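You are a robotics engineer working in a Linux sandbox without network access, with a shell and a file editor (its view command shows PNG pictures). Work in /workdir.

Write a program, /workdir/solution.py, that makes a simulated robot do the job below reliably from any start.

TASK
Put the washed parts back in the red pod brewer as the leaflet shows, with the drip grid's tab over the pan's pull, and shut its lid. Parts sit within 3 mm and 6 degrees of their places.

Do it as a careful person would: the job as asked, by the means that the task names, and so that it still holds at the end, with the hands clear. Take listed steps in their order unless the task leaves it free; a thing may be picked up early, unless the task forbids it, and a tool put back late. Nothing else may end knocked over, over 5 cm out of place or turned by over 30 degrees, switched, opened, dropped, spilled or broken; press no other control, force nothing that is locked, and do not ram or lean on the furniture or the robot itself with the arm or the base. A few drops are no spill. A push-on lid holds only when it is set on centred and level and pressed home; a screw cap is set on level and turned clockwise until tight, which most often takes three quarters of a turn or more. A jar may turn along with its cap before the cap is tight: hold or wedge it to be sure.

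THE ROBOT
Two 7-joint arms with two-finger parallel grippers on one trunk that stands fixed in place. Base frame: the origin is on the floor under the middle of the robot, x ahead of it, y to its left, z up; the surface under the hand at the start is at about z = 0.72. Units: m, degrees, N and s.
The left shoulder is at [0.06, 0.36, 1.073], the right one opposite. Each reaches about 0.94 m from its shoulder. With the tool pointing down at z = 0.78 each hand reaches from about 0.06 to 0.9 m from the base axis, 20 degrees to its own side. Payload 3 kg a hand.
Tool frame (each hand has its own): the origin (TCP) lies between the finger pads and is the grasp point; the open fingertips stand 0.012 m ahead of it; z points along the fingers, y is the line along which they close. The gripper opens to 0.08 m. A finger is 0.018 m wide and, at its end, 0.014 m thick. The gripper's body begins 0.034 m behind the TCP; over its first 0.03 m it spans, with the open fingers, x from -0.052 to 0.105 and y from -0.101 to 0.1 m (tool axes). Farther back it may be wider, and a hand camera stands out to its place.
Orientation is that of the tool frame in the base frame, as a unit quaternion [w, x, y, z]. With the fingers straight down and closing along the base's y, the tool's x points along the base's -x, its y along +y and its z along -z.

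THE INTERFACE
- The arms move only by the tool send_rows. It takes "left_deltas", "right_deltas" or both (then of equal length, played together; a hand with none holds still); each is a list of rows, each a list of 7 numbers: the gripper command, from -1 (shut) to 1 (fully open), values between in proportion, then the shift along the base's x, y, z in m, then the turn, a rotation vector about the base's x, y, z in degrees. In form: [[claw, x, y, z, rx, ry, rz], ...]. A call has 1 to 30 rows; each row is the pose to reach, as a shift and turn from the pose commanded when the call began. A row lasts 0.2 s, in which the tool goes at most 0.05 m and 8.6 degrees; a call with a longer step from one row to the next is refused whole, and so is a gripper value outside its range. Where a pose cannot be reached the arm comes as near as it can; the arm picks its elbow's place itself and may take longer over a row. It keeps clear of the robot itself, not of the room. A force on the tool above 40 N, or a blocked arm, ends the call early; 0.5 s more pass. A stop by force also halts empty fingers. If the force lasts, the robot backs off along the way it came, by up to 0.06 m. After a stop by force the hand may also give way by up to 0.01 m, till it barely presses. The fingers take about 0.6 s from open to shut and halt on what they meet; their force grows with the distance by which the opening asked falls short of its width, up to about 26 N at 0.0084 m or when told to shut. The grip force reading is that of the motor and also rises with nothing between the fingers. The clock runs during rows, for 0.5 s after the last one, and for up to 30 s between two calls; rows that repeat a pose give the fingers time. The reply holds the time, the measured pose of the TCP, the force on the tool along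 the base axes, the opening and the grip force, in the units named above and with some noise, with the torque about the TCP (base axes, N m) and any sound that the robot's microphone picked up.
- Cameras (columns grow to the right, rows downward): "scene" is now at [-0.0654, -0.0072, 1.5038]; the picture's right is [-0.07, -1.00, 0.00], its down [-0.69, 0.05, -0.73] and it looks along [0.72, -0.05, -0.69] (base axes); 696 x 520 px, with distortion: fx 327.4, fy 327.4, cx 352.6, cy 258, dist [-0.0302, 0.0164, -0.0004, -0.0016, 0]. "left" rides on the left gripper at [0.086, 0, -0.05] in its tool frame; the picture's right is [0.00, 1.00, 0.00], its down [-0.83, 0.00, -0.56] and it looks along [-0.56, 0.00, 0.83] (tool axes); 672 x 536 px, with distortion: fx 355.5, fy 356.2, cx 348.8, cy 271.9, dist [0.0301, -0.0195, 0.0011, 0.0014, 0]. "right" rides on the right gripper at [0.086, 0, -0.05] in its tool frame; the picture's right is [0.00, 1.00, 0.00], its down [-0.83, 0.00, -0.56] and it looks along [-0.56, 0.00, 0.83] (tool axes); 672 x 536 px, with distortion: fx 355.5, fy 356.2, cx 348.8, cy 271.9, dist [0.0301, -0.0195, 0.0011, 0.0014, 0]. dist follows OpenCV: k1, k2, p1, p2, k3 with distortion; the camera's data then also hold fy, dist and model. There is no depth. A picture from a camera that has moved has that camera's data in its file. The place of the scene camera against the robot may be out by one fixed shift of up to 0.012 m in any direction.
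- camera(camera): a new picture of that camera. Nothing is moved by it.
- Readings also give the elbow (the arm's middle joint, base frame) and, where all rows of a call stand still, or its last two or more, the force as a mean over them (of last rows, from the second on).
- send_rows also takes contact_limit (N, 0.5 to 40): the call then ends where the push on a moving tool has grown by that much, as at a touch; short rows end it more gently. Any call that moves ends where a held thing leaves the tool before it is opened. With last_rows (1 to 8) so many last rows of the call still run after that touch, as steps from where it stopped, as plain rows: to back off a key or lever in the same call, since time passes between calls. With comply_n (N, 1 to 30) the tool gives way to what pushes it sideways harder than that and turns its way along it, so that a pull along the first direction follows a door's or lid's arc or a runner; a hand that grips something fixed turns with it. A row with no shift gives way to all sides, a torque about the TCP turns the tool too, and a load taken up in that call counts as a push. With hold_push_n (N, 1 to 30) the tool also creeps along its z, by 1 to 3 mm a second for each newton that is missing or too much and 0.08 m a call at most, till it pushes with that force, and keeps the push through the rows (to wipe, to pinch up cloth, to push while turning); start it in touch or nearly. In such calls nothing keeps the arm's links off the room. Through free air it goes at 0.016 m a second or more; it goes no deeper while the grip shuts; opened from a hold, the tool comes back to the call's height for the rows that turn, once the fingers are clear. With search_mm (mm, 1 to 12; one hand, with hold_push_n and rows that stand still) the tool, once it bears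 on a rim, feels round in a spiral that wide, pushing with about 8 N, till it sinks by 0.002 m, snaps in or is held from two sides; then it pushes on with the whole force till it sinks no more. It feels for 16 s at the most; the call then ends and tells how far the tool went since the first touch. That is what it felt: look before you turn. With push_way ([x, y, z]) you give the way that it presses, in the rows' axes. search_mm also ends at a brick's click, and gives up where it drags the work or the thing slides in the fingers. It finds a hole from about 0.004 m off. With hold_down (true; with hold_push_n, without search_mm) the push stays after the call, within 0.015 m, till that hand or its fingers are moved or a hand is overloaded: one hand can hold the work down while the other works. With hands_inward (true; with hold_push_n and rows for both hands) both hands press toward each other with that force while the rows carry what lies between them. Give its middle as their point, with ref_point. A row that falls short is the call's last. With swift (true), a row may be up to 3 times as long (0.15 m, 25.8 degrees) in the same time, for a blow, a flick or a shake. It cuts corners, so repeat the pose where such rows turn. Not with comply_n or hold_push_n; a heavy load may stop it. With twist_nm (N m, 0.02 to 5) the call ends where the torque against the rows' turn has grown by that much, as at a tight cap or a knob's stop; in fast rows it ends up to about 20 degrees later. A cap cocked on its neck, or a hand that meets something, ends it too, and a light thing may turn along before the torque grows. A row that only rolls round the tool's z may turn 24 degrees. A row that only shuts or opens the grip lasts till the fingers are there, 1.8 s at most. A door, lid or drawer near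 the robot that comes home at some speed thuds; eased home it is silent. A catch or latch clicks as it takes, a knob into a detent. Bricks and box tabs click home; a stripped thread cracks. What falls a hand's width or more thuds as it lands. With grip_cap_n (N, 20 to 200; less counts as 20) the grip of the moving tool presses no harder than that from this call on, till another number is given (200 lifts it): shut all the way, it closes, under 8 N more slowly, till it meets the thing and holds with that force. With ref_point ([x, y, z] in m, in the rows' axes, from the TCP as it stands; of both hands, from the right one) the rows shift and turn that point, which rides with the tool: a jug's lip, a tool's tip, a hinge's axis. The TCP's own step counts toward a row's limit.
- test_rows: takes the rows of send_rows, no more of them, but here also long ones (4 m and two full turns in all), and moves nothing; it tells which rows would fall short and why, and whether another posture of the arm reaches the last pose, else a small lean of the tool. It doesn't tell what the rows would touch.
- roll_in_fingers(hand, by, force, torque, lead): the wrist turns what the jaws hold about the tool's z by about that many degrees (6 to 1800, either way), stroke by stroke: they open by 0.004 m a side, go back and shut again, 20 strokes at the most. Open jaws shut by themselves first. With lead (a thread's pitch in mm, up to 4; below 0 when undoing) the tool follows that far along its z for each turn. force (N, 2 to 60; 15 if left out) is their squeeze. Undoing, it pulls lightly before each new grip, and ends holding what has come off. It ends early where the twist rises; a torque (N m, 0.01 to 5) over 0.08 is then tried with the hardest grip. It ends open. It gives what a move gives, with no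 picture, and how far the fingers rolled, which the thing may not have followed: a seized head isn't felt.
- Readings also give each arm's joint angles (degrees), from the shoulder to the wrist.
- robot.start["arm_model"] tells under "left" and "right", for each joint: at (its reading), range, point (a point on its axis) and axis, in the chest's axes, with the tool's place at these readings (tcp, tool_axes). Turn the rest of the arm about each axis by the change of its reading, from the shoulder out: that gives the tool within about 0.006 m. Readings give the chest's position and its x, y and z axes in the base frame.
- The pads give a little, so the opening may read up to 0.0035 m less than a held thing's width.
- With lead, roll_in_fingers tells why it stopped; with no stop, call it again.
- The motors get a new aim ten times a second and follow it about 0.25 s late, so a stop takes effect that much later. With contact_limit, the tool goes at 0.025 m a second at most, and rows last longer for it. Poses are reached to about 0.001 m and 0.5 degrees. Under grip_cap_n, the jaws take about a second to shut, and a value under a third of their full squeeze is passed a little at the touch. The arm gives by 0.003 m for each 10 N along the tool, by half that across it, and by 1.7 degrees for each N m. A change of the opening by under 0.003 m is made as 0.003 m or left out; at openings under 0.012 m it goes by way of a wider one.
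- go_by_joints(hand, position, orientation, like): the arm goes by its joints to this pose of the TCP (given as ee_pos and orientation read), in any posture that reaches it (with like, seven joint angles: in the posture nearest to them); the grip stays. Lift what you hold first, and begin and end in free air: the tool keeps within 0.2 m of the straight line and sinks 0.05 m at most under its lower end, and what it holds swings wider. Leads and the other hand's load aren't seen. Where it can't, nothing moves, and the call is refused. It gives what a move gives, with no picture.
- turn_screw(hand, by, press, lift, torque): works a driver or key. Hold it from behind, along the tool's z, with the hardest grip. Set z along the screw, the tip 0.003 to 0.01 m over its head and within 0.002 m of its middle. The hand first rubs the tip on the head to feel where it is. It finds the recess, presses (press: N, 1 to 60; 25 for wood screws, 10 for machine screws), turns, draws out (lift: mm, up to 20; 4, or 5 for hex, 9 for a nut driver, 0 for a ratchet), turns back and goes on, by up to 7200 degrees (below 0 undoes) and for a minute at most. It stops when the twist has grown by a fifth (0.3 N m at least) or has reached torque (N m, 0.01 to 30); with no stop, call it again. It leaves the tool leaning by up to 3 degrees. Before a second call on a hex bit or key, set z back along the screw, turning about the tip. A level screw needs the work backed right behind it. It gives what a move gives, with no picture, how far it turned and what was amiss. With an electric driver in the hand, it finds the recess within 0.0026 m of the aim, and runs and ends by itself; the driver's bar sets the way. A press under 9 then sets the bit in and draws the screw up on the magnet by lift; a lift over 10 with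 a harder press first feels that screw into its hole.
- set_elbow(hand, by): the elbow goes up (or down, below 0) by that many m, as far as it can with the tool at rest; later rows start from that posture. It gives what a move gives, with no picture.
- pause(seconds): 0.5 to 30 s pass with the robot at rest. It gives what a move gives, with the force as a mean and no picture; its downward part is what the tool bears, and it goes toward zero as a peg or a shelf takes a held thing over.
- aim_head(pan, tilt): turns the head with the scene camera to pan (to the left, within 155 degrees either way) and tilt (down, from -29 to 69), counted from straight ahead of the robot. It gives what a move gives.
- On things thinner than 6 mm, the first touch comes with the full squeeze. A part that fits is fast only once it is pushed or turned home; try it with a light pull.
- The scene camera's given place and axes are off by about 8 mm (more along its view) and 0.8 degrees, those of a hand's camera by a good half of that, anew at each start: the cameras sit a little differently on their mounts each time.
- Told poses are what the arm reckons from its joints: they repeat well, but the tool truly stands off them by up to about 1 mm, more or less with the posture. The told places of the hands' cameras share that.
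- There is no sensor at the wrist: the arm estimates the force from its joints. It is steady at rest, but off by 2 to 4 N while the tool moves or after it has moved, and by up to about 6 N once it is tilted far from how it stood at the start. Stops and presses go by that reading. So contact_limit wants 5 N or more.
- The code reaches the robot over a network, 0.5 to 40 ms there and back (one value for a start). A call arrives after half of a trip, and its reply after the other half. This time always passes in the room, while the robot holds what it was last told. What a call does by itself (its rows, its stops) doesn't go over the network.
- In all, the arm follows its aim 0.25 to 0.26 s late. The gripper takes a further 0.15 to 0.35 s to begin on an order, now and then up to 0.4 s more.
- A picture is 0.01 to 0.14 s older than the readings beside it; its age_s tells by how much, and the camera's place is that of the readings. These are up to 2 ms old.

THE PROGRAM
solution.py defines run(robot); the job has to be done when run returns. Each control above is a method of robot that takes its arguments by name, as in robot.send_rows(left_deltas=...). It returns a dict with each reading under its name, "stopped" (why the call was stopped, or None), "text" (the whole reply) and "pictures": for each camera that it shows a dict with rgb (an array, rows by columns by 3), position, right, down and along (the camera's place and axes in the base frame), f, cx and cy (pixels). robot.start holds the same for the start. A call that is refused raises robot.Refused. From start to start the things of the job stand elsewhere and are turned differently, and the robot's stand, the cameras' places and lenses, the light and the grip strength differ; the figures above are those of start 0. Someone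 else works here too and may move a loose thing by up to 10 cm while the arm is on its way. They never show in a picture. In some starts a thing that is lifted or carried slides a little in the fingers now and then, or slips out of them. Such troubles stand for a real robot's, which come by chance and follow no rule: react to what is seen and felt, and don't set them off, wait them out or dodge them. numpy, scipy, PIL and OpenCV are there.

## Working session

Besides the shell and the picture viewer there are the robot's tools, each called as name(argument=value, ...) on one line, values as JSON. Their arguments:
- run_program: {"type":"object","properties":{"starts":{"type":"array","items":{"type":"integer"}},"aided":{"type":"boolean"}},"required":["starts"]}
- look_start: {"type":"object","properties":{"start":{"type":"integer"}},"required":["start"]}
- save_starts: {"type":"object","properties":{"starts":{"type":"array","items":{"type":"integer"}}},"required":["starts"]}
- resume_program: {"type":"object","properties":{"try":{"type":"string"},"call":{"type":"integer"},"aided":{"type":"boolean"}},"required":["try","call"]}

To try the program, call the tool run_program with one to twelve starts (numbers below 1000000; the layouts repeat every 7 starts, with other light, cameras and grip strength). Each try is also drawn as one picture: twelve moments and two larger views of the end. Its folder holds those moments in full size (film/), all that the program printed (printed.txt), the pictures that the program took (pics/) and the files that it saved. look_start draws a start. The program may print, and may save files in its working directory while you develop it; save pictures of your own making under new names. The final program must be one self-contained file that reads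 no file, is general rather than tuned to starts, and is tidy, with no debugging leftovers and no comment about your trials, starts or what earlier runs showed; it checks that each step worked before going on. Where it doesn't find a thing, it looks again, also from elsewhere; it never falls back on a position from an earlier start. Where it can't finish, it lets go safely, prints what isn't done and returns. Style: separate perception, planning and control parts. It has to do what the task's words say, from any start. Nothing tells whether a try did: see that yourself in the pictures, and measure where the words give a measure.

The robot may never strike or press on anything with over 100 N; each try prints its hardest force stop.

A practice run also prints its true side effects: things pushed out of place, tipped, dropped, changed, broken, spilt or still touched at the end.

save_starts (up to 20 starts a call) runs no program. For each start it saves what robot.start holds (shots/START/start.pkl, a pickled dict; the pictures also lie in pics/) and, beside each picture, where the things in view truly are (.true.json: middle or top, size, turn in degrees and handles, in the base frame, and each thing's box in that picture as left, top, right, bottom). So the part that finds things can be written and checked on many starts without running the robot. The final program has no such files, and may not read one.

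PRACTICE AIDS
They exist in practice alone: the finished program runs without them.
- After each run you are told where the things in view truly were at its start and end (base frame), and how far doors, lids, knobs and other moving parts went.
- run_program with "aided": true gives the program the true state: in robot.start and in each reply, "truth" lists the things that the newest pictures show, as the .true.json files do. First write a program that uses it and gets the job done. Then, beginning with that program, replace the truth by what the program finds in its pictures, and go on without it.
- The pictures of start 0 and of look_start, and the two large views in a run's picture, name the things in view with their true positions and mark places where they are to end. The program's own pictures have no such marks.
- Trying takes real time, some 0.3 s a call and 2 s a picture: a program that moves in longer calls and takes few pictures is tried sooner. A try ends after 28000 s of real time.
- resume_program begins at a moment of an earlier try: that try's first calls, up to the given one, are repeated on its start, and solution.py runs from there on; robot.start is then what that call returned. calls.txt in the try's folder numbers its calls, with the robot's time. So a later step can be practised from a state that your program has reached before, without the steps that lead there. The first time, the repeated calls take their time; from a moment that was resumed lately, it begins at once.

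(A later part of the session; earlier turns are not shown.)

```bash
cd /workdir && cat src/f_plan.py src/g_control.py
```

```text
# ======================================================================================
# Planning
# ======================================================================================

FINGERS_DOWN = turn("y", 180)
OUTWARD = {"left": 1, "right": -1}
YAWS = (0, -20, 20, -45, 45, -70, 70, -90, 90, -115, 115, -135, 135, -160, 160, 180)
SHOULDERS = {"left": np.array([0.06, 0.36, 1.073]), "right": np.array([0.06, -0.36, 1.073])}
WRIST_TURNS = {"left": (-150, 95), "right": (-95, 150)}     # headings, from the arm's own direction
WRIST_REACH = (0.25, 0.713)
UPPER_ARM, FOREARM = 0.327, 0.393


def tool_pose(position, heading, lean):
    """Fingers down and leaning forward by `lean`, with the camera trailing behind `heading`."""
    return flat(*position, heading) @ turn("y", -lean) @ FINGERS_DOWN


def looking_at(target, distance, heading, lean):
    """The tool pose from which its camera has `target` in the middle of the picture."""
    camera = tool_pose((0, 0, 0), heading, lean) @ MOUNT
    return pose(target - distance * camera[:3, 2], camera[:3, :3]) @ inverse(MOUNT)


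def bearing(side, tool):
    offset = tool[:3, 3] - SHOULDERS[side]
    return np.degrees(np.arctan2(offset[1], offset[0]))


def heading_of(side, tool):
    """The tool's heading, counted so that the wrist never has to pass its stop."""
    middle = bearing(side, tool) + np.mean(WRIST_TURNS[side])
    return middle + wrap(np.degrees(np.arctan2(-tool[0, 1], tool[1, 1])) - middle)


def wrist_of(side, tool):
    axis, flange = tool[:3, 2], apply(tool, (0, 0, -0.207))
    toward = SHOULDERS[side] - flange
    return flange + 0.088 * unit(toward - dot(toward, axis) * axis)


def forearm_of(side, tool):
    """Centres and radii of balls that fill the wrist and the forearm, with the elbow up."""
    wrist = wrist_of(side, tool)
    back = SHOULDERS[side] - wrist
    stretch, level = np.linalg.norm(back), unit(np.cross(UP, back))
    cosine = np.clip((FOREARM ** 2 + stretch ** 2 - UPPER_ARM ** 2) / (2 * FOREARM * stretch), -1, 1)
    along = cosine * unit(back) + np.sqrt(1 - cosine ** 2) * unit(np.cross(back, level))
    inward = unit(np.cross(tool[:3, 2], along)) * -OUTWARD[side]
    layout = np.array([(0, 0, 0.07), (0, 0.08, 0.065), (0.09, 0.07, 0.06), (0.18, 0.03, 0.07), (0.28, 0, 0.08)])
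    return wrist + layout[:, :2] @ np.array([along, inward]), layout[:, 2]


def reachable(side, tool):
    stretch = np.linalg.norm(wrist_of(side, tool) - SHOULDERS[side])
    low, high = WRIST_TURNS[side]
    return WRIST_REACH[0] < stretch < WRIST_REACH[1] and low < heading_of(side, tool) - bearing(side, tool) < high


def between(side, start, end, shares):
    """Tool poses on the straight way, with the wrist turning the way round that it can."""
    first, last = heading_of(side, start), heading_of(side, end)
    leaning = (turn("z", -first) @ start)[:3, :3]
    change = Rotation.from_matrix((turn("z", -last) @ end)[:3, :3] @ leaning.T).as_rotvec()
    return [flat(*(start[:3, 3] + s * (end[:3, 3] - start[:3, 3])), first + s * (last - first))
            @ from_twist(np.r_[0, 0, 0, s * change]) @ pose(rotation=leaning) for s in shares]


def span(side, start, end):
    """The distance and the angle that the tool covers on the straight way."""
    turned = heading_of(side, end) - heading_of(side, start)
    return gap_between(start, end)[0], abs(turned) + gap_between(turn("z", turned) @ start, end)[1]


def hand_shape(gap):
    shape = Shape(0.007)
    for sign in (1, -1):
        for width, inner, outer, z in ((0.009, 0, 0.014, (-0.008, 0.012)), (0.010, 0.004, 0.021, (-0.020, -0.008)),
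                                       (0.011, 0.010, 0.027, (-0.034, -0.020))):
            shape.box(both(width), (sign * (gap / 2 + inner), sign * (gap / 2 + outer)), z, "robot")
    shape.box(both(0.021), both(0.102), (-0.125, -0.034), "robot")
    shape.box((-0.052, -0.02), both(0.018), (-0.085, -0.045), "robot")
    shape.box((0.02, 0.08), both(0.007), (-0.10, -0.065), "robot")          # camera bracket
    shape.box((0.072, 0.106), both(0.016), (-0.085, -0.050), "robot")       # camera
    shape.box(both(0.035), (0, 0.097), (-0.16, -0.112), "robot")
    return shape.cylinder(0.047, (-0.31, -0.105), "robot").done()


def nearest(body, other, horizon):
    """How near one body's edges come to another's solids, up to `horizon`."""
    points, radius = apply(inverse(other.frame) @ body.frame, body.shape.balls[0]), body.shape.balls[1]
    reach = (horizon + radius)[:, None]
    close = ((points > other.shape.bounds[0] - reach) & (points < other.shape.bounds[1] + reach)).all(axis=1)
    return np.min(other.shape.distance(points[close]) - radius[close], initial=horizon)


def distance_between(a, b, horizon=0.03):
    return min(nearest(a, b, horizon), nearest(b, a, horizon))


class Space:
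    """The room that one hand has, with what it carries (a body in the tool frame), among obstacles."""

    def __init__(self, side, gap, obstacles, table, load=None):
        self.side, self.obstacles, self.table = side, obstacles, table
        self.moving = [Body(hand_shape(gap), np.eye(4))] + ([load] if load else [])

    def room(self, tool):
        """The distance from the obstacles."""
        bodies = [Body(b.shape, tool @ b.frame) for b in self.moving]
        centres, radii = forearm_of(self.side, tool)
        return min([distance_between(b, obstacle) for b in bodies for obstacle in self.obstacles]
                   + [np.min(obstacle.distance(centres) - radii) for obstacle in self.obstacles], default=0.03)

    def clearance(self, tool):
        """The distance from the obstacles and the table; below zero out of reach."""
        if not reachable(self.side, tool):
            return -1.0
        height = min(Body(b.shape, tool @ b.frame).lowest() + 0.003 for b in self.moving)
        centres, radii = forearm_of(self.side, tool)
        height = min(height, np.min(centres[:, 2] - radii)) - self.table
        return min(height, self.room(tool)) if height > 0 else height

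    def way_is_clear(self, start, end, margin):
        distance, angle = span(self.side, start, end)
        shares = np.linspace(0, 1, int(distance / 0.015 + angle / 6) + 2)
        coarse_first = np.concatenate([shares[4::8], shares[::8], shares[2::4], shares[1::2]])
        return all(self.clearance(between(self.side, start, end, [s])[0]) >= margin for s in coarse_first)

    def route(self, start, goal, floor=0.0):
        """Waypoints of a short way to `goal` that crosses the table no lower than `floor`, or None."""
        wanted = min(0.018, 0.8 * self.clearance(start), 0.8 * self.clearance(goal))
        heights = np.maximum(np.sort([start[2, 3], goal[2, 3]]), floor)
        options = []
        for height in (heights[0], *(heights[1] + np.array([0, 0.03, 0.06, 0.1, 0.15, 0.21, 0.28, 0.36]))):
            a, b = (shift(z=max(height - end[2, 3], 0)) @ end for end in (start, goal))
            ways = [[a, b]]
            for x, y, share in itertools.product((0, -0.06, -0.12, -0.2), (0, -0.08, 0.08), (0.1, 0.5, 0.9)):
                ways.append([a, shift(x, y) @ between(self.side, a, b, [share])[0], b])
            for way in ways:
                way = [start, *way, goal]
                length = np.linalg.norm(np.diff([w[:3, 3] for w in way], axis=0), axis=1).sum()
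                options.append((length + 0.03 * len(way), way))
        known = {}

        def leg_is_clear(a, b, margin):
            key = a.tobytes(), b.tobytes(), margin
            if key not in known:
                known[key] = np.allclose(a, b) or self.way_is_clear(a, b, margin)
            return known[key]

        options.sort(key=lambda option: option[0])
        for margin, (_, way) in itertools.product(np.maximum(wanted * np.array([1, 0.6, 0.25]), 0.001), options):
            if all(leg_is_clear(a, b, margin) for a, b in zip(way, way[1:])):
                return [b for a, b in zip(way, way[1:]) if not np.allclose(a, b)]
        return None


class Grip:
    """A way to hold a part: the tool's pose in the part's frame, and the width between the pads.

    A thin wall may be approached askew; it then swings into line as the pads close.
    """

    def __init__(self, tool, width, spare, skew=0):
        self.tool, self.width, self.skew = tool, width, skew
        self.approach = pose(tool[:3, 3], turn("z", skew)[:3, :3] @ tool[:3, :3])
        self.opening = min(width + spare + 0.028 * np.tan(np.radians(abs(skew))), 0.08)


def fan(point, headings, leans, width, spare=0.016, skews=(0,)):
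    """Grips at one point of a part, the preferred ones first."""
    return [Grip(tool_pose(point, heading, lean), width, spare, skew)
            for skew in skews for lean in leans for heading in headings]


class Step:
    """One step of the leaflet.

    The part belongs at `place` in the frame of `parent`. It goes there along `way`, offsets from
    its place, some with a pitch: it is carried to the first and lined up at the second. From
    `snug` above its place it may need a push, on the point `top` with the fingers `apart`. It is
    put in with one of `grips`; `other_grips` only serve to move it to where one of those can be
    had. The hand's own camera sees a held part that is `thin` edge-on, so the other hand's
    camera measures it.
    """

    def __init__(self, kind, side, parent, place, way, grips, other_grips, snug=0.0, top=None, apart=0.0, thin=False):
        self.kind, self.side, self.parent, self.place = kind, side, parent, shift(*place)
        self.way = [shift(*offset[:3]) @ turn("y", sum(offset[3:])) for offset in way]
        self.grips, self.other_grips = grips, other_grips
        self.snug, self.top, self.apart, self.thin = snug, top, apart, thin

    def is_home(self, scene, frame, height):
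        """Whether a part at `frame` is in its place, or no more than `height` above it."""
        error = to_twist(inverse(scene.place(self)) @ frame)
        turned = np.degrees(np.linalg.norm(error[3:] if self.kind.period else error[3:5]))
        return np.linalg.norm(error[:2]) < 0.003 and error[2] < height and turned < 3


ANY_LEAN = (0, 15, -15, 30, -30, 37, 45, -45)
ANY_SKEW = (0, 20, -20, 36, -36, 48, -48)
STEPS = [
    Step(PAN, "left", BREWER, (-0.0538, 0, 0.012),
         [(-0.04, 0, 0.027), (-0.04, 0, 0.015), (-0.04, 0, 0.0005), (0.001, 0, 0.0003)],
         fan((-0.069, 0, 0.0175), [0], (18, 12, 24), 0.031),
         fan((-0.069, 0, 0.0175), [0, 180], ANY_LEAN, 0.031)
         + fan((0, 0.045, 0.022), (90, -90), ANY_LEAN, 0.004, 0.02, ANY_SKEW[:3])
         + fan((0, -0.045, 0.022), (90, -90), ANY_LEAN, 0.004, 0.02, ANY_SKEW[:3]), thin=True),
    Step(GRID, "left", PAN, (0, 0, 0.0198),
         [(-0.018, 0, 0.022, 3.5), (-0.004, 0, 0.014, 3.5), (-0.004, 0, 0.0048, 3.5), (0.0013, 0, 0.0048, 3.5),
          (0.0007, 0, -0.0005)],
         fan((-0.048, 0, 0.021), [0], (28, 25), 0.032),
         fan((-0.048, 0, 0.0185), (90, -90), ANY_LEAN, 0.005, skews=ANY_SKEW)
         + fan((-0.048, 0, 0.0195), (0, 180), ANY_LEAN, 0.032), thin=True),
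    Step(TANK, "right", BREWER, (0.040, -0.0936, 0.012), [(0, 0, 0.03), (0, 0, 0.018), (0, 0, -0.001)],
         fan((-0.0504, 0, 0.146), [90], (15, 20, 12), 0.003, 0.024),
         fan((0, 0, 0.146), [0], ANY_LEAN, 0.054) + fan((-0.0504, 0, 0.146), (90, -90), ANY_LEAN[:5], 0.003, 0.024)),
    Step(FILTER, "right", TANK, (0, 0, 0.004), [(0, 0, 0.178), (0, 0, 0.166), (0, 0, 0.06), (0, 0, 0.003)],
         fan((0, 0, 0.139), [90], (15, 12, 18), 0.020),
         fan((0, 0, 0.139), [90], ANY_LEAN, 0.020), 0.007, (0, 0, 0.1461)),
    Step(COVER, "right", TANK, (0, 0, 0.1522), [(0, 0, 0.024), (0, 0, 0.012), (0, 0, -0.001)],
         fan((0, 0, 0.0285), [90], (18, 24, 30), 0.047),
         fan((0, 0, 0.0285), [90], ANY_LEAN, 0.047) + fan((0, 0, 0.0285), [0], ANY_LEAN, 0.011, skews=ANY_SKEW),
         0.004, (0, 0, 0.027)),
    Step(HOLDER, "left", BREWER, (-0.0351, 0, 0.1482), [(0, 0, 0.069), (0, 0, 0.057), (0, 0, 0.008)],
         fan((0, 0, 0.060), [0], (15, 20), 0.051),
         fan((0, 0, 0.055), [0], ANY_LEAN, 0.051), 0.012, (0, 0, 0.0641), 0.036),
]
STEP_OF = {step.kind: step for step in STEPS}
STAND_OFF = 0.055


def backed(tool, distance):
    return tool @ shift(z=-distance)


def equivalents(kind, frame):
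    """The frames that describe the same part in the same place."""
    return [frame @ turn("z", a) for a in np.arange(0, 360, kind.period or 15)]


def room_for(side, grip, tool, obstacles, table):
    """The clearance of the open hand on its way to a grip at `tool`."""
    space = Space(side, grip.opening, obstacles, table)
    room = np.inf
    for distance in (0, STAND_OFF, STAND_OFF / 2):
        room = min(room, space.clearance(backed(tool, distance)) if room > 0 else room)
    return room


def feasible_grips(side, kind, frame, grips, obstacles, table):
    """The grips that the hand has room for, as (grip, part frame), the best ones first."""
    options = []
    for (rank, grip), same in itertools.product(enumerate(grips), equivalents(kind, frame)):
        tool = same @ grip.approach
        room = room_for(side, grip, tool, obstacles, table)
        if grip.skew and room > 0:
            room = min(room, *(distance_between(Body(kind.shape, tool @ inverse(grip.tool)), b) for b in obstacles))
        if room > 0.004:
            awkward = abs(heading_of(side, tool) - yaw_of(grips[0].tool @ FINGERS_DOWN) / 2) + 5 * abs(grip.skew)
            options.append((min(room, 0.012) - 0.002 * rank / len(grips) - 2e-5 * awkward, grip, same))
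    return [option[1:] for option in sorted(options, key=lambda option: -option[0])]


def free_spots(side, brewer, obstacles, table):
    """Places beside the brewer to set a part down, the roomiest first."""
    spots = np.array([(max(brewer[0, 3], 0.68) + x, brewer[1, 3] + OUTWARD[side] * y, table + 0.01)
                      for x in (0, -0.04, 0.04, 0.08) for y in (0.26, 0.22, 0.30, 0.34, 0.38, 0.18)])
    room = np.min([b.distance(spots) for b in obstacles], axis=0)
    return [spots[i] - 0.01 * UP for i in np.argsort(-np.minimum(room, 0.14), kind="stable")]


def setting_down(step, side, grip, scene):
    """An upright pose at which `grip` can leave the part for a grip that puts it in, or None."""
    obstacles = scene.bodies(step.kind)
    for spot, yaw in itertools.product(free_spots(step.side, scene.brewer, obstacles, scene.table)[:6], YAWS):
        frame = flat(*spot, yaw)
        if (reachable(side, frame @ grip.tool)
                and min(distance_between(Body(step.kind.shape, frame), b) for b in obstacles) > 0.02
                and room_for(side, grip, frame @ grip.tool, obstacles, scene.table) > 0.004
                and feasible_grips(step.side, step.kind, frame, step.grips[:1], obstacles, scene.table)):
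            return frame
    return None


class Transfer:
    """A hand's grip on a part at `frame`, and where it sets the part down (None: in its place)."""

    def __init__(self, kind, side, grip, frame, stop=None):
        self.kind, self.side, self.grip, self.frame, self.stop = kind, side, grip, frame, stop
        self.tool = frame @ grip.approach


def plan_setting_aside(step, scene):
    frame, obstacles = scene.loose[step.kind], scene.bodies(step.kind)
    for side in sorted(OUTWARD, key=lambda name: name != step.side):
        for grip, same in feasible_grips(side, step.kind, frame, step.other_grips, obstacles, scene.table)[:12]:
            stop = setting_down(step, side, grip, scene)
            if stop is not None:
                return Transfer(step.kind, side, grip, same, stop)
    return None


def plan_clearing(scene, step, grip, frames):
    """Sets aside a loose part that the hand would meet with the step's part at any of `frames`."""
    tools = [backed(frame @ grip.approach, distance) for frame in frames for distance in (0, STAND_OFF / 2, STAND_OFF)]
    for other in STEPS:
        if other is not step and other.kind in scene.loose:
            obstacle = Body(other.kind.shape, scene.loose[other.kind])
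            space = Space(step.side, grip.opening, [obstacle], scene.table, Body(step.kind.shape, inverse(grip.tool)))
            if min(space.room(tool) for tool in tools) < 0.004:
                return plan_setting_aside(other, scene)
    return None


def plan_access(step, scene):
    """Sets a part aside for a better grip, or else whatever keeps the hand from it."""
    aside = plan_setting_aside(step, scene)
    if aside:
        return aside
    options = feasible_grips(step.side, step.kind, scene.loose[step.kind], step.grips + step.other_grips,
                             scene.bodies(*scene.loose), scene.table)
    return next(filter(None, (plan_clearing(scene, step, grip, [same]) for grip, same in options)), None)


def plan_ahead(step, scene):
    """Fetches a later part that the hand could not get at once the step's part is in."""
    later = scene.after(step)
    for other in STEPS:
        if other.kind in later.loose and not any(
                feasible_grips(other.side, other.kind, later.loose[other.kind], [grip], later.bodies(*later.loose), later.table)
                for grip in other.grips + other.other_grips):
            return plan_access(other, scene)
    return None


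def plan_transfer(step, scene):
    """The next move for a step: to clear its way, to put its part in, or to get a better grip on it."""
    clearing = plan_clearing(scene, step, step.grips[0], [scene.place(step) @ offset for offset in step.way])
    clearing = clearing or plan_ahead(step, scene)
    if clearing:
        return clearing
    kind = step.kind
    for grip, same in feasible_grips(step.side, kind, scene.loose[kind], step.grips, scene.bodies(kind), scene.table):
        return Transfer(kind, step.side, grip, same)
    return plan_access(step, scene)


def side_view(scene):
    """The right hand's pose for watching the pan and the grid go in."""
    return looking_at(apply(scene.brewer, (-0.075, 0, 0.04)), 0.39, yaw_of(scene.brewer) + 82, 20)


def lid_view(scene, heading):
    """The left hand's pose for seeing the lid at any angle, with the brewer under it."""
    return looking_at(apply(scene.brewer, (-0.02, 0, 0.2)), 0.30, yaw_of(scene.brewer) + heading, 25)


def lid_tool(scene, angle):
    """The tool pose that holds the lid's handle by its sides, with the lid open by `angle`."""
    handle = apply(HINGE @ turn("y", angle), HANDLE)
    return scene.brewer @ tool_pose(handle, 0, np.interp(angle, (0, LID_OPEN), (55, 30)))


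def lid_angle(scene, tool):
    """How far the lid is open, with its handle in the hand at `tool`."""
    x, _, z = (inverse(scene.brewer @ HINGE) @ tool)[:3, 3]
    return max(float(np.degrees(np.arctan2(z, -x))), 0.0)


# ======================================================================================
# Control
# ======================================================================================

ELBOW_UP = [0, 10, 0, 110, 0, 80, -20]


class Arm:
    """One arm with its gripper and camera."""

    def __init__(self, robot, side):
        self.robot, self.side = robot, side
        self.calibration, self.load = Calibration(), None
        self._read(robot.start)
        self.claw = float(np.clip(self.gap / 0.04 - 1, -1, 1))

    def _read(self, reply):
        w, x, y, z = reply[f"{self.side}_orientation"]
        self.tool = pose(reply[f"{self.side}_ee_pos"], Rotation.from_quat([x, y, z, w]).as_matrix())
        self.gap = reply[f"{self.side}_finger_gap"]
        self.joints = reply[f"{self.side}_joint angles"]
        self.force = np.array(reply[f"{self.side}_contact_force"])
        return reply

    def _send(self, poses, **limits):
        """Plays tool poses as rows; returns why the call stopped, if it did."""
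        rows = []
        for target in poses:
            turned = Rotation.from_matrix(target[:3, :3] @ self.tool[:3, :3].T).as_rotvec(degrees=True)
            rows.append([float(v) for v in (self.claw, *(target[:3, 3] - self.tool[:3, 3]), *turned)])
        try:
            stopped = self._read(self.robot.send_rows(**{f"{self.side}_deltas": rows}, **limits))["stopped"]
        except self.robot.Refused as refusal:
            raise Trouble(f"a move was refused: {refusal}") from None
        if self.load and ("left the tool" in (stopped or "") or not self.holds(self.load.grip.width)):
            name, self.load = self.load.kind.name, None
            raise Trouble(f"the {name} slipped out of the fingers")
        return stopped

    def is_wound_up(self):
        return max(abs(self.joints[0]), abs(self.joints[2])) > 70

    def unwind(self):
        """Returns to the posture with the elbow up, at the same pose of the tool."""
        x, y, z, w = Rotation.from_matrix(self.tool[:3, :3]).as_quat().tolist()
        try:
            self._read(self.robot.go_by_joints(hand=self.side, position=self.tool[:3, 3].tolist(),
                                               orientation=[w, x, y, z], like=ELBOW_UP))
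        except self.robot.Refused as refusal:
            raise Trouble(f"the {self.side} arm cannot unwind: {refusal}") from None

    def hand(self):
        return Body(hand_shape(self.gap), self.tool)

    def holds(self, width):
        return max(width - 0.004, 0.001) < self.gap < width + 0.006

    def look(self):
        picture = self.robot.camera(camera=self.side)["pictures"][self.side]
        view = View(picture, self.gap, self.calibration)
        self.tool = view.tool
        return view

    def set_opening(self, width):
        self.claw = float(np.clip(width / 0.04 - 1, -1, 1))
        self._send([self.tool] * 4)

    def move(self, target, pace=1.0):
        """Goes straight through free air, easing in and out."""
        for _ in range(3):
            distance, angle = span(self.side, self.tool, target)
            count = int(max(distance / 0.028, angle / 5) / pace) + 2
            if count > 28:
                self.move(between(self.side, self.tool, target, [0.5])[0], pace)
                return self.move(target, pace)
            shares = (1 - np.cos(np.linspace(0, np.pi, count + 1)[1:])) / 2
            stopped = self._send(between(self.side, self.tool, target, [*shares, 1]))
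            if stopped:
                raise Trouble(f"the {self.side} arm stopped: {stopped}")
            distance, angle = gap_between(self.tool, target)
            if distance < 0.003 and angle < 1.5:
                return None
        raise Trouble(f"the {self.side} arm fell short")

    def follow(self, poses, limit):
        """Goes slowly through poses that lie close together; returns whether it met something."""
        return bool(self._send(list(poses) + [poses[-1]], contact_limit=limit))

    def feel(self, target, limit=6.0):
        """Goes slowly to `target`, slowest at the end; returns whether it met something."""
        distance, angle = gap_between(self.tool, target)
        count = int(np.clip(max(distance / 0.0028, angle / 0.8), 2, 28))
        return self.follow(between(self.side, self.tool, target, 1 - np.linspace(1, 0, count + 1)[1:] ** 1.4), limit)

    def press(self, direction, force):
        """From a touch, pushes with `force` for two seconds."""
        self._send([self.tool] * 10, hold_push_n=force, push_way=[float(v) for v in direction])
```

```bash
cd /workdir && cat src/h_job.py
```

```text
# ======================================================================================
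# The job
# ======================================================================================

CROSSING = 0.19
PARKING = (0.67, 0.44, 1.03, -20, 0)
LOOKOUTS = ((0.58, 0.26, 1.09, 0, -8), (0.60, 0.40, 1.06, -15, 0), (0.70, 0.26, 1.10, -45, -5), (0.52, 0.10, 1.12, 0, -14))
NUDGES = [(0, 0), (0, 0)] + [(r * np.cos(a), r * np.sin(a)) for r, first in ((0.0012, 0), (0.002, np.pi / 4))
                             for a in first + np.array([0, 2, 1, 3]) * np.pi / 2]
ATTEMPTS = 9


def lookout(side, x, y, z, heading, lean):
    return tool_pose((x, y * OUTWARD[side], z), heading * OUTWARD[side], lean)


class Job:
    def __init__(self, robot):
        self.arms = {side: Arm(robot, side) for side in OUTWARD}
        self.scene = Scene()
        self.surveyed = set()

    # Getting about

    def other(self, arm):
        return next(other for other in self.arms.values() if other is not arm)

    def space(self, arm):
        load = Body(arm.load.kind.shape, arm.load.hold) if arm.load else None
        return Space(arm.side, arm.gap, [*self.scene.bodies(), self.other(arm).hand()], self.scene.table, load)

    def travel(self, arm, goal):
        """An empty hand crosses the table above the tallest part, wherever that may be by now."""
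        space = self.space(arm)
        if space.clearance(arm.tool) < 0.002:
            ways_out = [backed(arm.tool, 0.025), shift(z=0.025) @ arm.tool, shift(x=-0.025, z=0.005) @ arm.tool]
            arm.move(max(ways_out, key=space.clearance), 0.4)
        low = arm.load or np.linalg.norm((goal - arm.tool)[:2, 3]) < 0.04
        way = space.route(arm.tool, goal, 0.0 if low else self.scene.table + CROSSING)
        if way is None:
            raise Trouble(f"the {arm.side} arm has no free way")
        for waypoint in way:
            arm.move(waypoint, 0.7 if arm.load else 1.0)

    def park(self, arm, post=None):
        parking = lookout(arm.side, *PARKING)
        if arm.is_wound_up():
            self.travel(arm, parking)
            arm.unwind()
        post = parking if post is None else post
        if gap_between(arm.tool, post)[0] > 0.01:
            self.travel(arm, post)

    def take_turn(self, side, post=None):
        """Returns this side's arm, with the other one parked or at `post`."""
        arm = self.arms[side]
        if arm.is_wound_up() or (post is not None and arm.tool[1, 3] * OUTWARD[side] < 0 and arm.tool[2, 3] > 0.9):
            self.park(arm)
        self.park(self.other(arm), post)
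        return arm

    # Finding things

    def survey(self, side, attempt):
        """Finds the brewer, calibrates the hand's camera on it from several sides, and spots the parts."""
        scene = self.scene
        for arm in self.arms.values():
            if not self.surveyed and arm.tool[2, 3] < LOOKOUTS[0][2] - 0.005:
                arm.move(shift(z=LOOKOUTS[0][2] - arm.tool[2, 3]) @ arm.tool)
        arm = self.take_turn(side)
        arm.set_opening(0.08)
        self.travel(arm, lookout(side, *LOOKOUTS[attempt % len(LOOKOUTS)]))
        views = [arm.look()]
        if (attempt or not self.surveyed) and not scene.guess_brewer(views[0]):
            raise Trouble("the brewer is not to be seen")
        for distance, heading, lean in ((0.33, -80, 8), (0.30, -45, 28), (0.33, 0, 12), (0.40, -25, -8)):
            heading = yaw_of(scene.brewer) + heading * OUTWARD[side]
            self.travel(arm, looking_at(apply(scene.brewer, (0, 0, 0.11)), distance, heading, lean))
            views.append(arm.look())
        if not scene.calibrate(views, arm.calibration):
            arm.calibration = Calibration()
            raise Trouble("the pictures of the brewer do not agree")
        self.surveyed.add(side)
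        for step in STEPS:
            if step.side == side:
                scene.spot(views[0], step.kind, (TABLE_AREA[0], sorted((0.0, 0.52 * OUTWARD[side]))))
        return True

    def check_brewer(self):
        """Measures the brewer afresh with a free hand's camera, in case it has been shifted."""
        arm = min(self.arms.values(), key=lambda arm: (bool(arm.load), arm.tool[2, 3]))
        other = self.other(arm)
        if not other.load:
            self.park(other)
        for place in LOOKOUTS[:3]:
            self.travel(arm, lookout(arm.side, *place))
            if self.scene.track_brewer(arm.look(), [other.hand()]):
                return
        raise Trouble("the brewer is nowhere to be seen")

    def search(self, step):
        """Looks for a part from one lookout after the other."""
        for side in sorted(OUTWARD, key=lambda name: name != step.side):
            arm = self.take_turn(side)
            arm.set_opening(0.08)
            for place in LOOKOUTS:
                self.travel(arm, lookout(side, *place))
                view = arm.look()
                self.scene.review(view, step.kind)
                if self.scene.spot(view, step.kind, TABLE_AREA):
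                    return
        raise Hopeless(f"the {step.kind.name} is nowhere to be seen")

    def sight(self, arm, kind, tolerance):
        """Measures the part that the hand is about to take; returns the view if it is where it was."""
        before, view = self.scene.loose[kind], arm.look()
        self.scene.review(view, kind)
        if not self.scene.follow(view, kind):
            del self.scene.loose[kind]
            raise Moved(f"the {kind.name} is no longer where it was")
        distance, angle = gap_between(before, self.scene.loose[kind])
        if distance > tolerance or angle > 6:
            raise Moved(f"the {kind.name} has been moved")
        return view

    def measure(self, arm):
        """Measures the held part against the brewer in a new picture; returns the part's pose."""
        load, scene = arm.load, self.scene
        held, scenery = Body(load.kind.shape, arm.tool @ load.hold), []
        if STEP_OF[load.kind].thin:
            view, scenery = self.other(arm).look(), [arm.hand()]
            scene.tie_to_brewer(view, [held, *scenery])
        else:
            view = arm.look()
            scene.tie_brewer_to(view, [held])
        load.measure(view, arm.tool, scene.bodies() + scenery)
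        return arm.tool @ load.hold

    # Handling parts

    def pick(self, arm, transfer):
        scene, kind, grip = self.scene, transfer.kind, transfer.grip
        scene.loose[kind] = transfer.frame
        above = backed(transfer.tool, STAND_OFF)
        self.travel(arm, shift(z=max(scene.table + CROSSING - above[2, 3], 0.03)) @ above)
        arm.set_opening(grip.opening)
        views = [self.sight(arm, kind, 0.01)]
        self.travel(arm, backed(scene.loose[kind] @ grip.approach, STAND_OFF))
        views.append(self.sight(arm, kind, 0.005))
        _, frame = fitted(views, kind, scene.loose[kind], ON_TABLE, scene.bodies(kind), None, (4, 2.5))
        tool = frame @ grip.approach
        arm.move(backed(tool, 0.028))
        if arm.feel(tool):
            arm.move(backed(tool, STAND_OFF), 0.5)
            raise Moved(f"the fingers met something at the {kind.name}")
        arm.set_opening(0)
        if not arm.holds(grip.width):
            arm.set_opening(grip.opening)
            arm.move(backed(tool, STAND_OFF), 0.5)
            raise Moved(f"the fingers missed the {kind.name}")
        del scene.loose[kind]
        miss = inverse(arm.tool) @ tool
        arm.load = Load(kind, grip, shift(y=-miss[1, 3]) @ miss @ inverse(grip.tool))
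        arm.move(shift(z=0.02) @ arm.tool, 0.5)

    def let_go(self, arm):
        load, arm.load = arm.load, None
        arm.set_opening(load.grip.opening - 0.003)
        arm.move(backed(arm.tool, STAND_OFF), 0.5)

    def set_down(self, arm, frame):
        kind = arm.load.kind
        self.travel(arm, shift(z=0.02) @ frame @ inverse(arm.load.hold))
        if not STEP_OF[kind].thin:
            self.measure(arm)
        arm.move(shift(z=0.012) @ frame @ inverse(arm.load.hold))
        arm.feel(shift(z=-0.0125) @ arm.tool)
        self.scene.loose[kind] = frame
        self.let_go(arm)

    def empty_hands(self):
        for arm in [arm for arm in self.arms.values() if arm.load]:
            load = arm.load
            for hold in (load.hold, inverse(load.grip.tool)):
                stop = setting_down(STEP_OF[load.kind], arm.side, Grip(inverse(hold), load.grip.width, 0.016), self.scene)
                if stop is not None:
                    load.hold = hold
                    return self.set_down(arm, stop)
            raise Trouble(f"there is no room to set the {load.kind.name} down")

    def line_up(self, arm, step, offset):
        """Brings the held part to an offset from its place, by sight."""
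        for _ in range(4):
            frame = self.measure(arm)
            goal = self.scene.place(step) @ offset
            error = to_twist(inverse(goal) @ frame)
            askew = np.degrees(np.linalg.norm(error[3:] if step.kind.period else error[3:5])) > 0.5
            if not askew and np.linalg.norm(error[:2]) < 0.0007 and abs(error[2]) < 0.002:
                return
            self.check_hold(arm, step)
            arm.move(goal @ inverse(arm.load.hold) if askew else pose(goal[:3, 3] - frame[:3, 3]) @ arm.tool, 0.5)

    def check_hold(self, arm, step):
        """Makes sure that the hand still fits to the brewer, as the part now sits in the fingers."""
        space = Space(arm.side, arm.gap, self.scene.bodies(), self.scene.table)
        place = shift(z=0.002) @ self.scene.place(step)
        if min(space.clearance(place @ offset @ inverse(arm.load.hold)) for offset in step.way[1:]) < 0.0003:
            raise Trouble(f"the {step.kind.name} has turned too far in the fingers")

    def put_in(self, arm, step):
        scene = self.scene
        self.check_hold(arm, step)
        self.travel(arm, scene.place(step) @ step.way[0] @ inverse(arm.load.hold))
        for nudge in NUDGES:
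            way = [shift(*nudge) @ offset for offset in step.way[1:]]
            self.line_up(arm, step, way[0])
            trail = []
            for offset in way[1:]:
                trail.append(arm.tool)
                met = arm.feel(scene.place(step) @ offset @ inverse(arm.load.hold))
                frame = self.measure(arm)
                if met and gap_between(frame, scene.place(step) @ offset)[0] > 0.0025:
                    break
            if step.is_home(scene, frame, step.snug + 0.0015):
                scene.seated[step.kind] = inverse(scene.brewer) @ scene.place(step)
                return self.let_go(arm)
            for waypoint in reversed(trail):
                arm.move(waypoint, 0.3)
        raise Trouble(f"the {step.kind.name} does not go in")

    def tamp(self, arm, step):
        """Pushes a part home with the fingertips."""
        tips, edge = step.grips[0].tool[:3, :3], np.array([0.009, 0, 0.012])
        tool = self.scene.place(step) @ pose(step.top - tips @ edge, tips)
        arm.set_opening(step.apart)
        arm.move(shift(z=step.snug + 0.008) @ tool)
        arm.feel(shift(z=-0.002) @ tool)
        for force in (12, 22, 30):
            arm.press(-UP, force)
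            if arm.tool[2, 3] - tool[2, 3] < 0.0007:
                break
        arm.move(shift(z=0.022) @ arm.tool, 0.5)
        arm.move(backed(arm.tool, 0.03))
        arm.set_opening(0.06)

    def confirm(self, arm, step):
        """Measures a part that has been let go in its place."""
        kind, scene = step.kind, self.scene
        views, scenery = [arm.look()], scene.bodies(kind)
        scene.tie_brewer_to(views[0])
        if step.thin:
            views.append(self.other(arm).look())
            scene.tie_to_brewer(views[1], [arm.hand()])
        quality, frame = fitted(views, kind, scene.place(step), ANYHOW, scenery)
        if quality > 0.35 and step.is_home(scene, frame, 0.0025):
            scene.seated[kind] = inverse(scene.brewer) @ fitted(views, kind, scene.place(step), IN_PLACE, scenery)[1]
            return True
        del scene.seated[kind]
        raise Trouble(f"the {kind.name} does not sit right")

    def fit_part(self, step, _):
        """One move toward having a step done; returns whether it is."""
        if step.kind not in self.scene.loose:
            self.search(step)
        transfer = plan_transfer(step, self.scene)
        if transfer is None:
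            del self.scene.loose[step.kind]
            raise Moved(f"no hand can get at the {step.kind.name}")
        arm = self.take_turn(transfer.side, side_view(self.scene) if step.thin and transfer.stop is None else None)
        self.pick(arm, transfer)
        if transfer.stop is not None:
            self.set_down(arm, transfer.stop)
            return False
        self.put_in(arm, step)
        if step.top:
            self.tamp(arm, step)
        return self.confirm(arm, step)

    # The lid

    def lid_is_shut(self, arm):
        for heading in (-75, -55, -90):
            self.travel(arm, lid_view(self.scene, heading))
            view = arm.look()
            if self.scene.track_brewer(view) and self.scene.read_lid(view):
                return self.scene.lid < 1.5
        raise Trouble("the lid cannot be made out")

    def shut_lid(self, attempt):
        """Leads the lid down by its handle and presses it home; returns whether it is shut."""
        arm, scene = self.take_turn("left"), self.scene
        arm.set_opening(0.06)
        if self.lid_is_shut(arm):
            return True
        tool = lid_tool(scene, scene.lid)
        self.travel(arm, backed(tool, 0.03))
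        try:
            if arm.feel(tool):
                raise Trouble("the fingers met something at the lid")
            arm.set_opening(0)
            if not arm.holds(HANDLE_WIDTH):
                raise Trouble("the fingers missed the lid's handle")
            for end, pace, limit in ((55, 2.0, 25), (8, 2.0, 25), (-1, 0.4, 8)):
                angles = np.arange(end, scene.lid, pace)[::-1]
                if len(angles) and arm.follow([lid_tool(scene, angle) for angle in angles[-29:]], limit):
                    scene.lid = lid_angle(scene, arm.tool)
                    break
                scene.lid = max(min(end, scene.lid), 0)
            if scene.lid < 8:
                arm.press(-UP, min(15 + 10 * attempt, 30))
        finally:
            arm.set_opening(0.06)
            arm.move(backed(arm.tool, 0.05))
        return self.lid_is_shut(arm)

    # The whole

    def insist(self, action, *subject):
        """Repeats an action till it reports success, and takes stock after each setback."""
        unsettled = False
        for attempt in range(ATTEMPTS):
            try:
                if unsettled and len(self.surveyed) == len(self.arms):
                    self.check_brewer()
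                    self.empty_hands()
                unsettled = False
                if action(*subject, attempt):
                    return
            except Trouble as trouble:
                print(f"Setback: {trouble}.")
                unsettled = not isinstance(trouble, Moved)
        raise Hopeless("too many setbacks")

    def withdraw(self):
        """Sets down whatever is still held and takes both hands clear."""
        for action in (self.empty_hands, self.empty_hands, *(partial(self.park, arm) for arm in self.arms.values())):
            try:
                action()
            except Trouble as trouble:
                print(f"While withdrawing: {trouble}.")

    def run(self):
        try:
            for side in ("right", "left"):
                self.insist(self.survey, side)
            for step in STEPS:
                self.insist(self.fit_part, step)
            self.insist(self.shut_lid)
            print("All parts are in place and the lid is shut.")
        except Hopeless as reason:
            missing = [f"the {step.kind.name} is not in" for step in STEPS if step.kind not in self.scene.seated]
            print(f"Stopping, since {reason}. Not done: {', '.join(missing + ['the lid is not shut'])}.")
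        self.withdraw()


def run(robot):
    Job(robot).run()
```

```bash
cd /workdir && cat dev/hook.py dev/build.sh dev/ov.py dev/mkresume.py dev/show.py; ls runs | tail -30; for s in 500001 612345 700002 834567 900003 123456 234567 345678 456789 987654; do grep -ho '"foot_top_z": *[0-9.]*' shots/$s/pics/*.true.json | sort | uniq -c | head -3; done
```

```text
# ---- development only ----
import pickle as _pk, builtins as _bi, time as _tm
np.set_printoptions(suppress=True, linewidth=200, precision=2)
F=np.array([1e3]*3+[57.296]*3)
_n=[0]; _look=Arm.look; _JOB=[None]; _init=Job.__init__; _T=[0]
_TR={}; _LAST=[None]
def _newinit(self,robot):
    cam=robot.camera
    def camera(**k):
        r=cam(**k); _TR.clear(); _TR.update({t['name']:t for t in r.get('truth',[])}); return r
    robot.camera=camera
    _init(self,robot); _JOB[0]=self
def TRUTH(kind,frame):
    t=[t for n,t in _TR.items() if n.endswith(kind.name)]
    if not t: return ''
    c=apply(frame,kind.middle)
    return f"ERR {np.round((c-t[0]['centre'])*1e3,1)} tilt {tilt_of(frame):.1f}/{t[0].get('tilt')}"

Job.__init__=_newinit
def _newlook(self):
    v=_look(self); _n[0]+=1; J=_JOB[0]; S=J.scene
    B={k.name:S.frame(k) for k in ([BREWER,LID,*S.seated,*S.loose] if S.brewer is not None else [])}
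    for a in J.arms.values():
        if a.load: B[a.load.kind.name]=a.tool@a.load.hold
    _pk.dump(dict(rgb=np.round(v.rgb*255).astype(np.uint8),position=v.told[:3,3],right=v.told[:3,0],down=v.told[:3,1],along=v.told[:3,2],f=v.focal[0],fy=v.focal[1],cx=v.centre[0],cy=v.centre[1],dist=v.lens,gap=self.gap,side=self.side,error=self.calibration.error,bleed=self.calibration.bleed,table=S.table,bodies=B,seated=[k.name for k in S.seated],load=self.load and self.load.kind.name,truth=dict(_TR),hand=(J.other(self).gap,J.other(self).tool)),open(f'v{_n[0]:03d}.pkl','wb'))
    _bi.print(f'[v{_n[0]} t={_T[0]:.0f}]',end=' '); return v
Arm.look=_newlook
_rd=Arm._read
def _newread(self,reply):
    _T[0]=reply["time_s"]; _LAST[0]=reply
    if reply.get('stopped') and 'as much as was asked' not in str(reply['stopped']) : _bi.print('<<stop',_T[0],reply['stopped'][:110],'at',np.round(reply[self.side+'_ee_pos'],3).tolist(),'>>')
    snd=[l for l in reply.get('text','').split('\n') if 'sound' in l or 'heard' in l]
    if snd: _bi.print('<<',_T[0],snd,'>>')
    return _rd(self,reply)
Arm._read=_newread
def _wrap(name,show):
    f=globals()[name]
    def g(*a,**k):
        t=_tm.process_time(); r=f(*a,**k); show(r,_tm.process_time()-t,*a,**k); return r
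    globals()[name]=g
def _fr(f): return None if f is None else f'({f[0,3]:.4f},{f[1,3]:.4f},{f[2,3]:.4f}) yaw {yaw_of(f):.1f} tilt {tilt_of(f):.0f}'
_wrap('find_on_table',lambda r,t,v,k,*a,**kw:_bi.print(f'find {k.name} {r[0]:.2f} {_fr(r[1])} {t:.1f}s'))
_wrap('plan_transfer',lambda r,t,step,scene:_bi.print(f'\nPLAN {step.kind.name} at {_fr(scene.loose[step.kind])}:',r and (r.kind.name,r.side,f'w {r.grip.width} heading {heading_of(r.side,r.tool):.0f} lean {180-tilt_of(r.tool):.0f} stop',_fr(r.stop)),f'{t:.1f}s'))
_follow=Scene.follow
def _newfollow(self,view,kind):
    b=self.loose[kind]; r=_follow(self,view,kind)
    _bi.print('follow',kind.name,r,f'{support([view],Body(kind.shape,self.loose[kind]),self.bodies(kind)):.2f}',np.round(to_twist(inverse(b)@self.loose[kind])*F,1)[[0,1,2,5]]); return r
Scene.follow=_newfollow
_snd=Arm._send
def _newsend(self,poses,**k):
    r=_snd(self,poses,**k); d,a=gap_between(self.tool,poses[-1])
    open('joints.txt','a').write(f"{_T[0]:.0f} v{_n[0]} {self.side} {np.round(self.tool[:3,3],3)} h {heading_of(self.side,self.tool):.0f} lean {180-tilt_of(self.tool):.0f} {_LAST[0][self.side+'_joint angles']} {_LAST[0][self.side+'_elbow']} {self.force}\n")
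    if not r and not k and (d>.003 or a>1.5): _bi.print(f'<<short {self.side} {d*1e3:.0f} mm {a:.1f} deg goal',_fr(poses[-1]),f'heading {heading_of(self.side,poses[-1]):.0f} stretch {np.linalg.norm(wrist_of(self.side,poses[-1])-SHOULDERS[self.side]):.3f}',_LAST[0].get(self.side+'_joint angles'),'>>')
    return r
Arm._send=_newsend

def _method(cls,name,show):
    f=getattr(cls,name)
    def g(self,*a,**k):
        r=f(self,*a,**k); show(r,self,*a,**k); return r
    setattr(cls,name,g)
def _tw(a,b): return np.round(to_twist(inverse(a)@b)*F,1)
_fitted=fitted; _Q=[]
def fitted(*a,**k):
    r=_fitted(*a,**k); _Q.append((a[1],r)); del _Q[:-60]; return r
_method(Scene,'calibrate',lambda r,S,views,c:_bi.print('calib',r,[round(support([v],Body(BREWER.shape,S.brewer),S.bodies(BREWER)),2) for v in views],np.round(to_twist(c.error)*F,2),round(c.bleed,2)))
_method(Scene,'brewer_in',lambda r,S,*a:_bi.print(f'(brewer {_Q[-1][1][0]:.2f} {_tw(S.brewer,r)[:3]})',end=' '))
_method(Scene,'track_brewer',lambda r,S,*a:_bi.print(f'track {r} {_Q[-1][1][0]:.2f}',_fr(S.brewer)))
_method(Scene,'read_lid',lambda r,S,*a:_bi.print(f'lid read {r} {S.lid:.1f}'))
_method(Load,'measure',lambda r,L,v,tool,sc:_bi.print(f'held {support([v],Body(L.kind.shape,tool@L.hold),sc):.2f} hold',np.round(to_twist(L.hold@L.grip.tool)*F,1),'at',_tw(_JOB[0].scene.place(STEP_OF[L.kind]),tool@L.hold) if STEP_OF[L.kind].parent in (BREWER,*_JOB[0].scene.seated) else '',TRUTH(L.kind,tool@L.hold)))
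_method(Arm,'follow',lambda r,A,poses,limit:_bi.print('  feel',r,A.force,'short',np.round((A.tool-poses[-1])[:3,3]*1e3,1)))
_method(Arm,'press',lambda r,A,d,f:_bi.print('  press',f,A.force,'z %.4f'%A.tool[2,3]))
_method(Arm,'set_opening',lambda r,A,w:w==0 and _bi.print('  gap',A.gap))
_method(Arm,'unwind',lambda r,A:_bi.print('UNWIND',A.side))
def _placed(r,J,arm,step):
    for k,(q,f) in _Q[-2:]: _bi.print('placed',k.name,round(q,2),_tw(J.scene.place(step),f),TRUTH(k,f))
_method(Job,'confirm',_placed)
cd /workdir; cat src/[a-y]_*.py > solution.py; [ "$1" = final ] || cat dev/hook.py $1 >> solution.py; python3 -m py_compile solution.py; rm -rf __pycache__
"""python3 dev/ov.py RUN cols scale half kind1,kind2 n1 n2 ... : overlays of the state saved with the NEXT view's bodies if suffix +"""
import sys; sys.path.insert(0,'/workdir/dev')
from core import *
BY={k.name:k for k in (BREWER,PAN,GRID,TANK,FILTER,COVER,HOLDER,LID)}
def load(run,n):
    d=pickle.load(open(f'{run}/v{int(n):03d}.pkl','rb')); c=Calibration(); c.error,c.bleed=d['error'],d['bleed']
    v=View(d,d['gap'],c); v.d=d; v.bodies={BY[k]:Body(BY[k].shape,f) for k,f in d['bodies'].items()}; return v
F=np.array([1e3]*3+[57.296]*3)
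np.set_printoptions(suppress=True,linewidth=200,precision=2)
def crop(v,es,sc=2,g=.7,pad=25):
    im=draw(v,es,sc,g,0); P=(np.array(v.rgb.shape[1::-1])-1-np.vstack([e.pixel for e in es]))*sc
    if not len(P): return im[::2,::2].copy()
    x0,y0=np.maximum(P.min(0)-pad*sc,0).astype(int); x1,y1=(P.max(0)+pad*sc).astype(int)
    return im[y0:y1,x0:x1].copy()
def over(run,n,kind,sc=2,g=.7,frame=None,pad=25):
    v=load(run,n); b=v.bodies[kind] if frame is None else Body(kind.shape,frame)
    e=Edges(v,b,[x for k,x in v.bodies.items() if k is not kind]).search(2.5)
    im=crop(v,[e],sc,g,pad); cv2.putText(im,f'{n} {kind.name}',(3,14),0,.5,(255,0,0),1); return im
"""python3 dev/mkresume.py RUN N 'code' -> dev/x.py : restores the state saved with view N, prints the call number of that view"""
import sys,pickle,glob,re
run,n,code=sys.argv[1],int(sys.argv[2]),sys.argv[3]
D=[pickle.load(open(f,'rb')) for f in sorted(glob.glob(run+'/v*.pkl'))]
d=D[n-1]; cal={x['side']:(x['error'].tolist(),float(x['bleed'])) for x in D[:max(n,12)]}
open('/workdir/dev/x.py','w').write(f'''
def run(robot):
    J=Job(robot); S=J.scene; BY={{k.name:k for k in (BREWER,PAN,GRID,TANK,FILTER,COVER,HOLDER,LID)}}
    for s,(e,b) in {cal!r}.items(): J.arms[s].calibration.error,J.arms[s].calibration.bleed=np.array(e),b
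    B={ {k:v.tolist() for k,v in d['bodies'].items()}!r}; S.table={float(d['table'])}; S.brewer=np.array(B.pop('brewer')); B.pop('lid')
    for k,f in B.items():
        if k in {d['seated']!r}: S.seated[BY[k]]=inverse(S.brewer)@np.array(f)
        else: S.loose[BY[k]]=np.array(f)
'''+''.join('    '+l+'\n' for l in code.split('\n')))
L=[l for l in open(run+'/calls.txt') if 'camera' in l]
print(L[n-1])
import sys; sys.path.insert(0,'/workdir/dev')
from ov import *
ims=[]
for a in sys.argv[3:]:
    r,n=a.split(':'); v=load('/workdir/runs/'+r,n); im=np.ascontiguousarray((v.rgb*255).astype(np.uint8)[::-1,::-1]); 
    im=cv2.resize(im,None,fx=float(sys.argv[2]),fy=float(sys.argv[2]),interpolation=cv2.INTER_CUBIC)
    cv2.putText(im,a,(3,14),0,.5,(255,0,0),1); ims.append(im)
mont(ims,int(sys.argv[1]),'/workdir/dev/m.png')
004_start2
005_start0
005_start1
006_start1
007_start1
008_start1
009_start1
010_start1
011_start0
012_start0
013_start0
014_start0
015_start0
016_start0
017_start2
017_start3
017_start4
017_start5
018_start10
018_start11
018_start12
018_start13
018_start14
018_start15
018_start2
018_start4
018_start6
018_start7
018_start8
018_start9
     21 "foot_top_z": 
     21 "foot_top_z": 
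     21 "foot_top_z": 
     21 "foot_top_z": 
     21 "foot_top_z": 
     21 "foot_top_z": 
     21 "foot_top_z": 
     21 "foot_top_z": 
     21 "foot_top_z": 
     21 "foot_top_z": 
```

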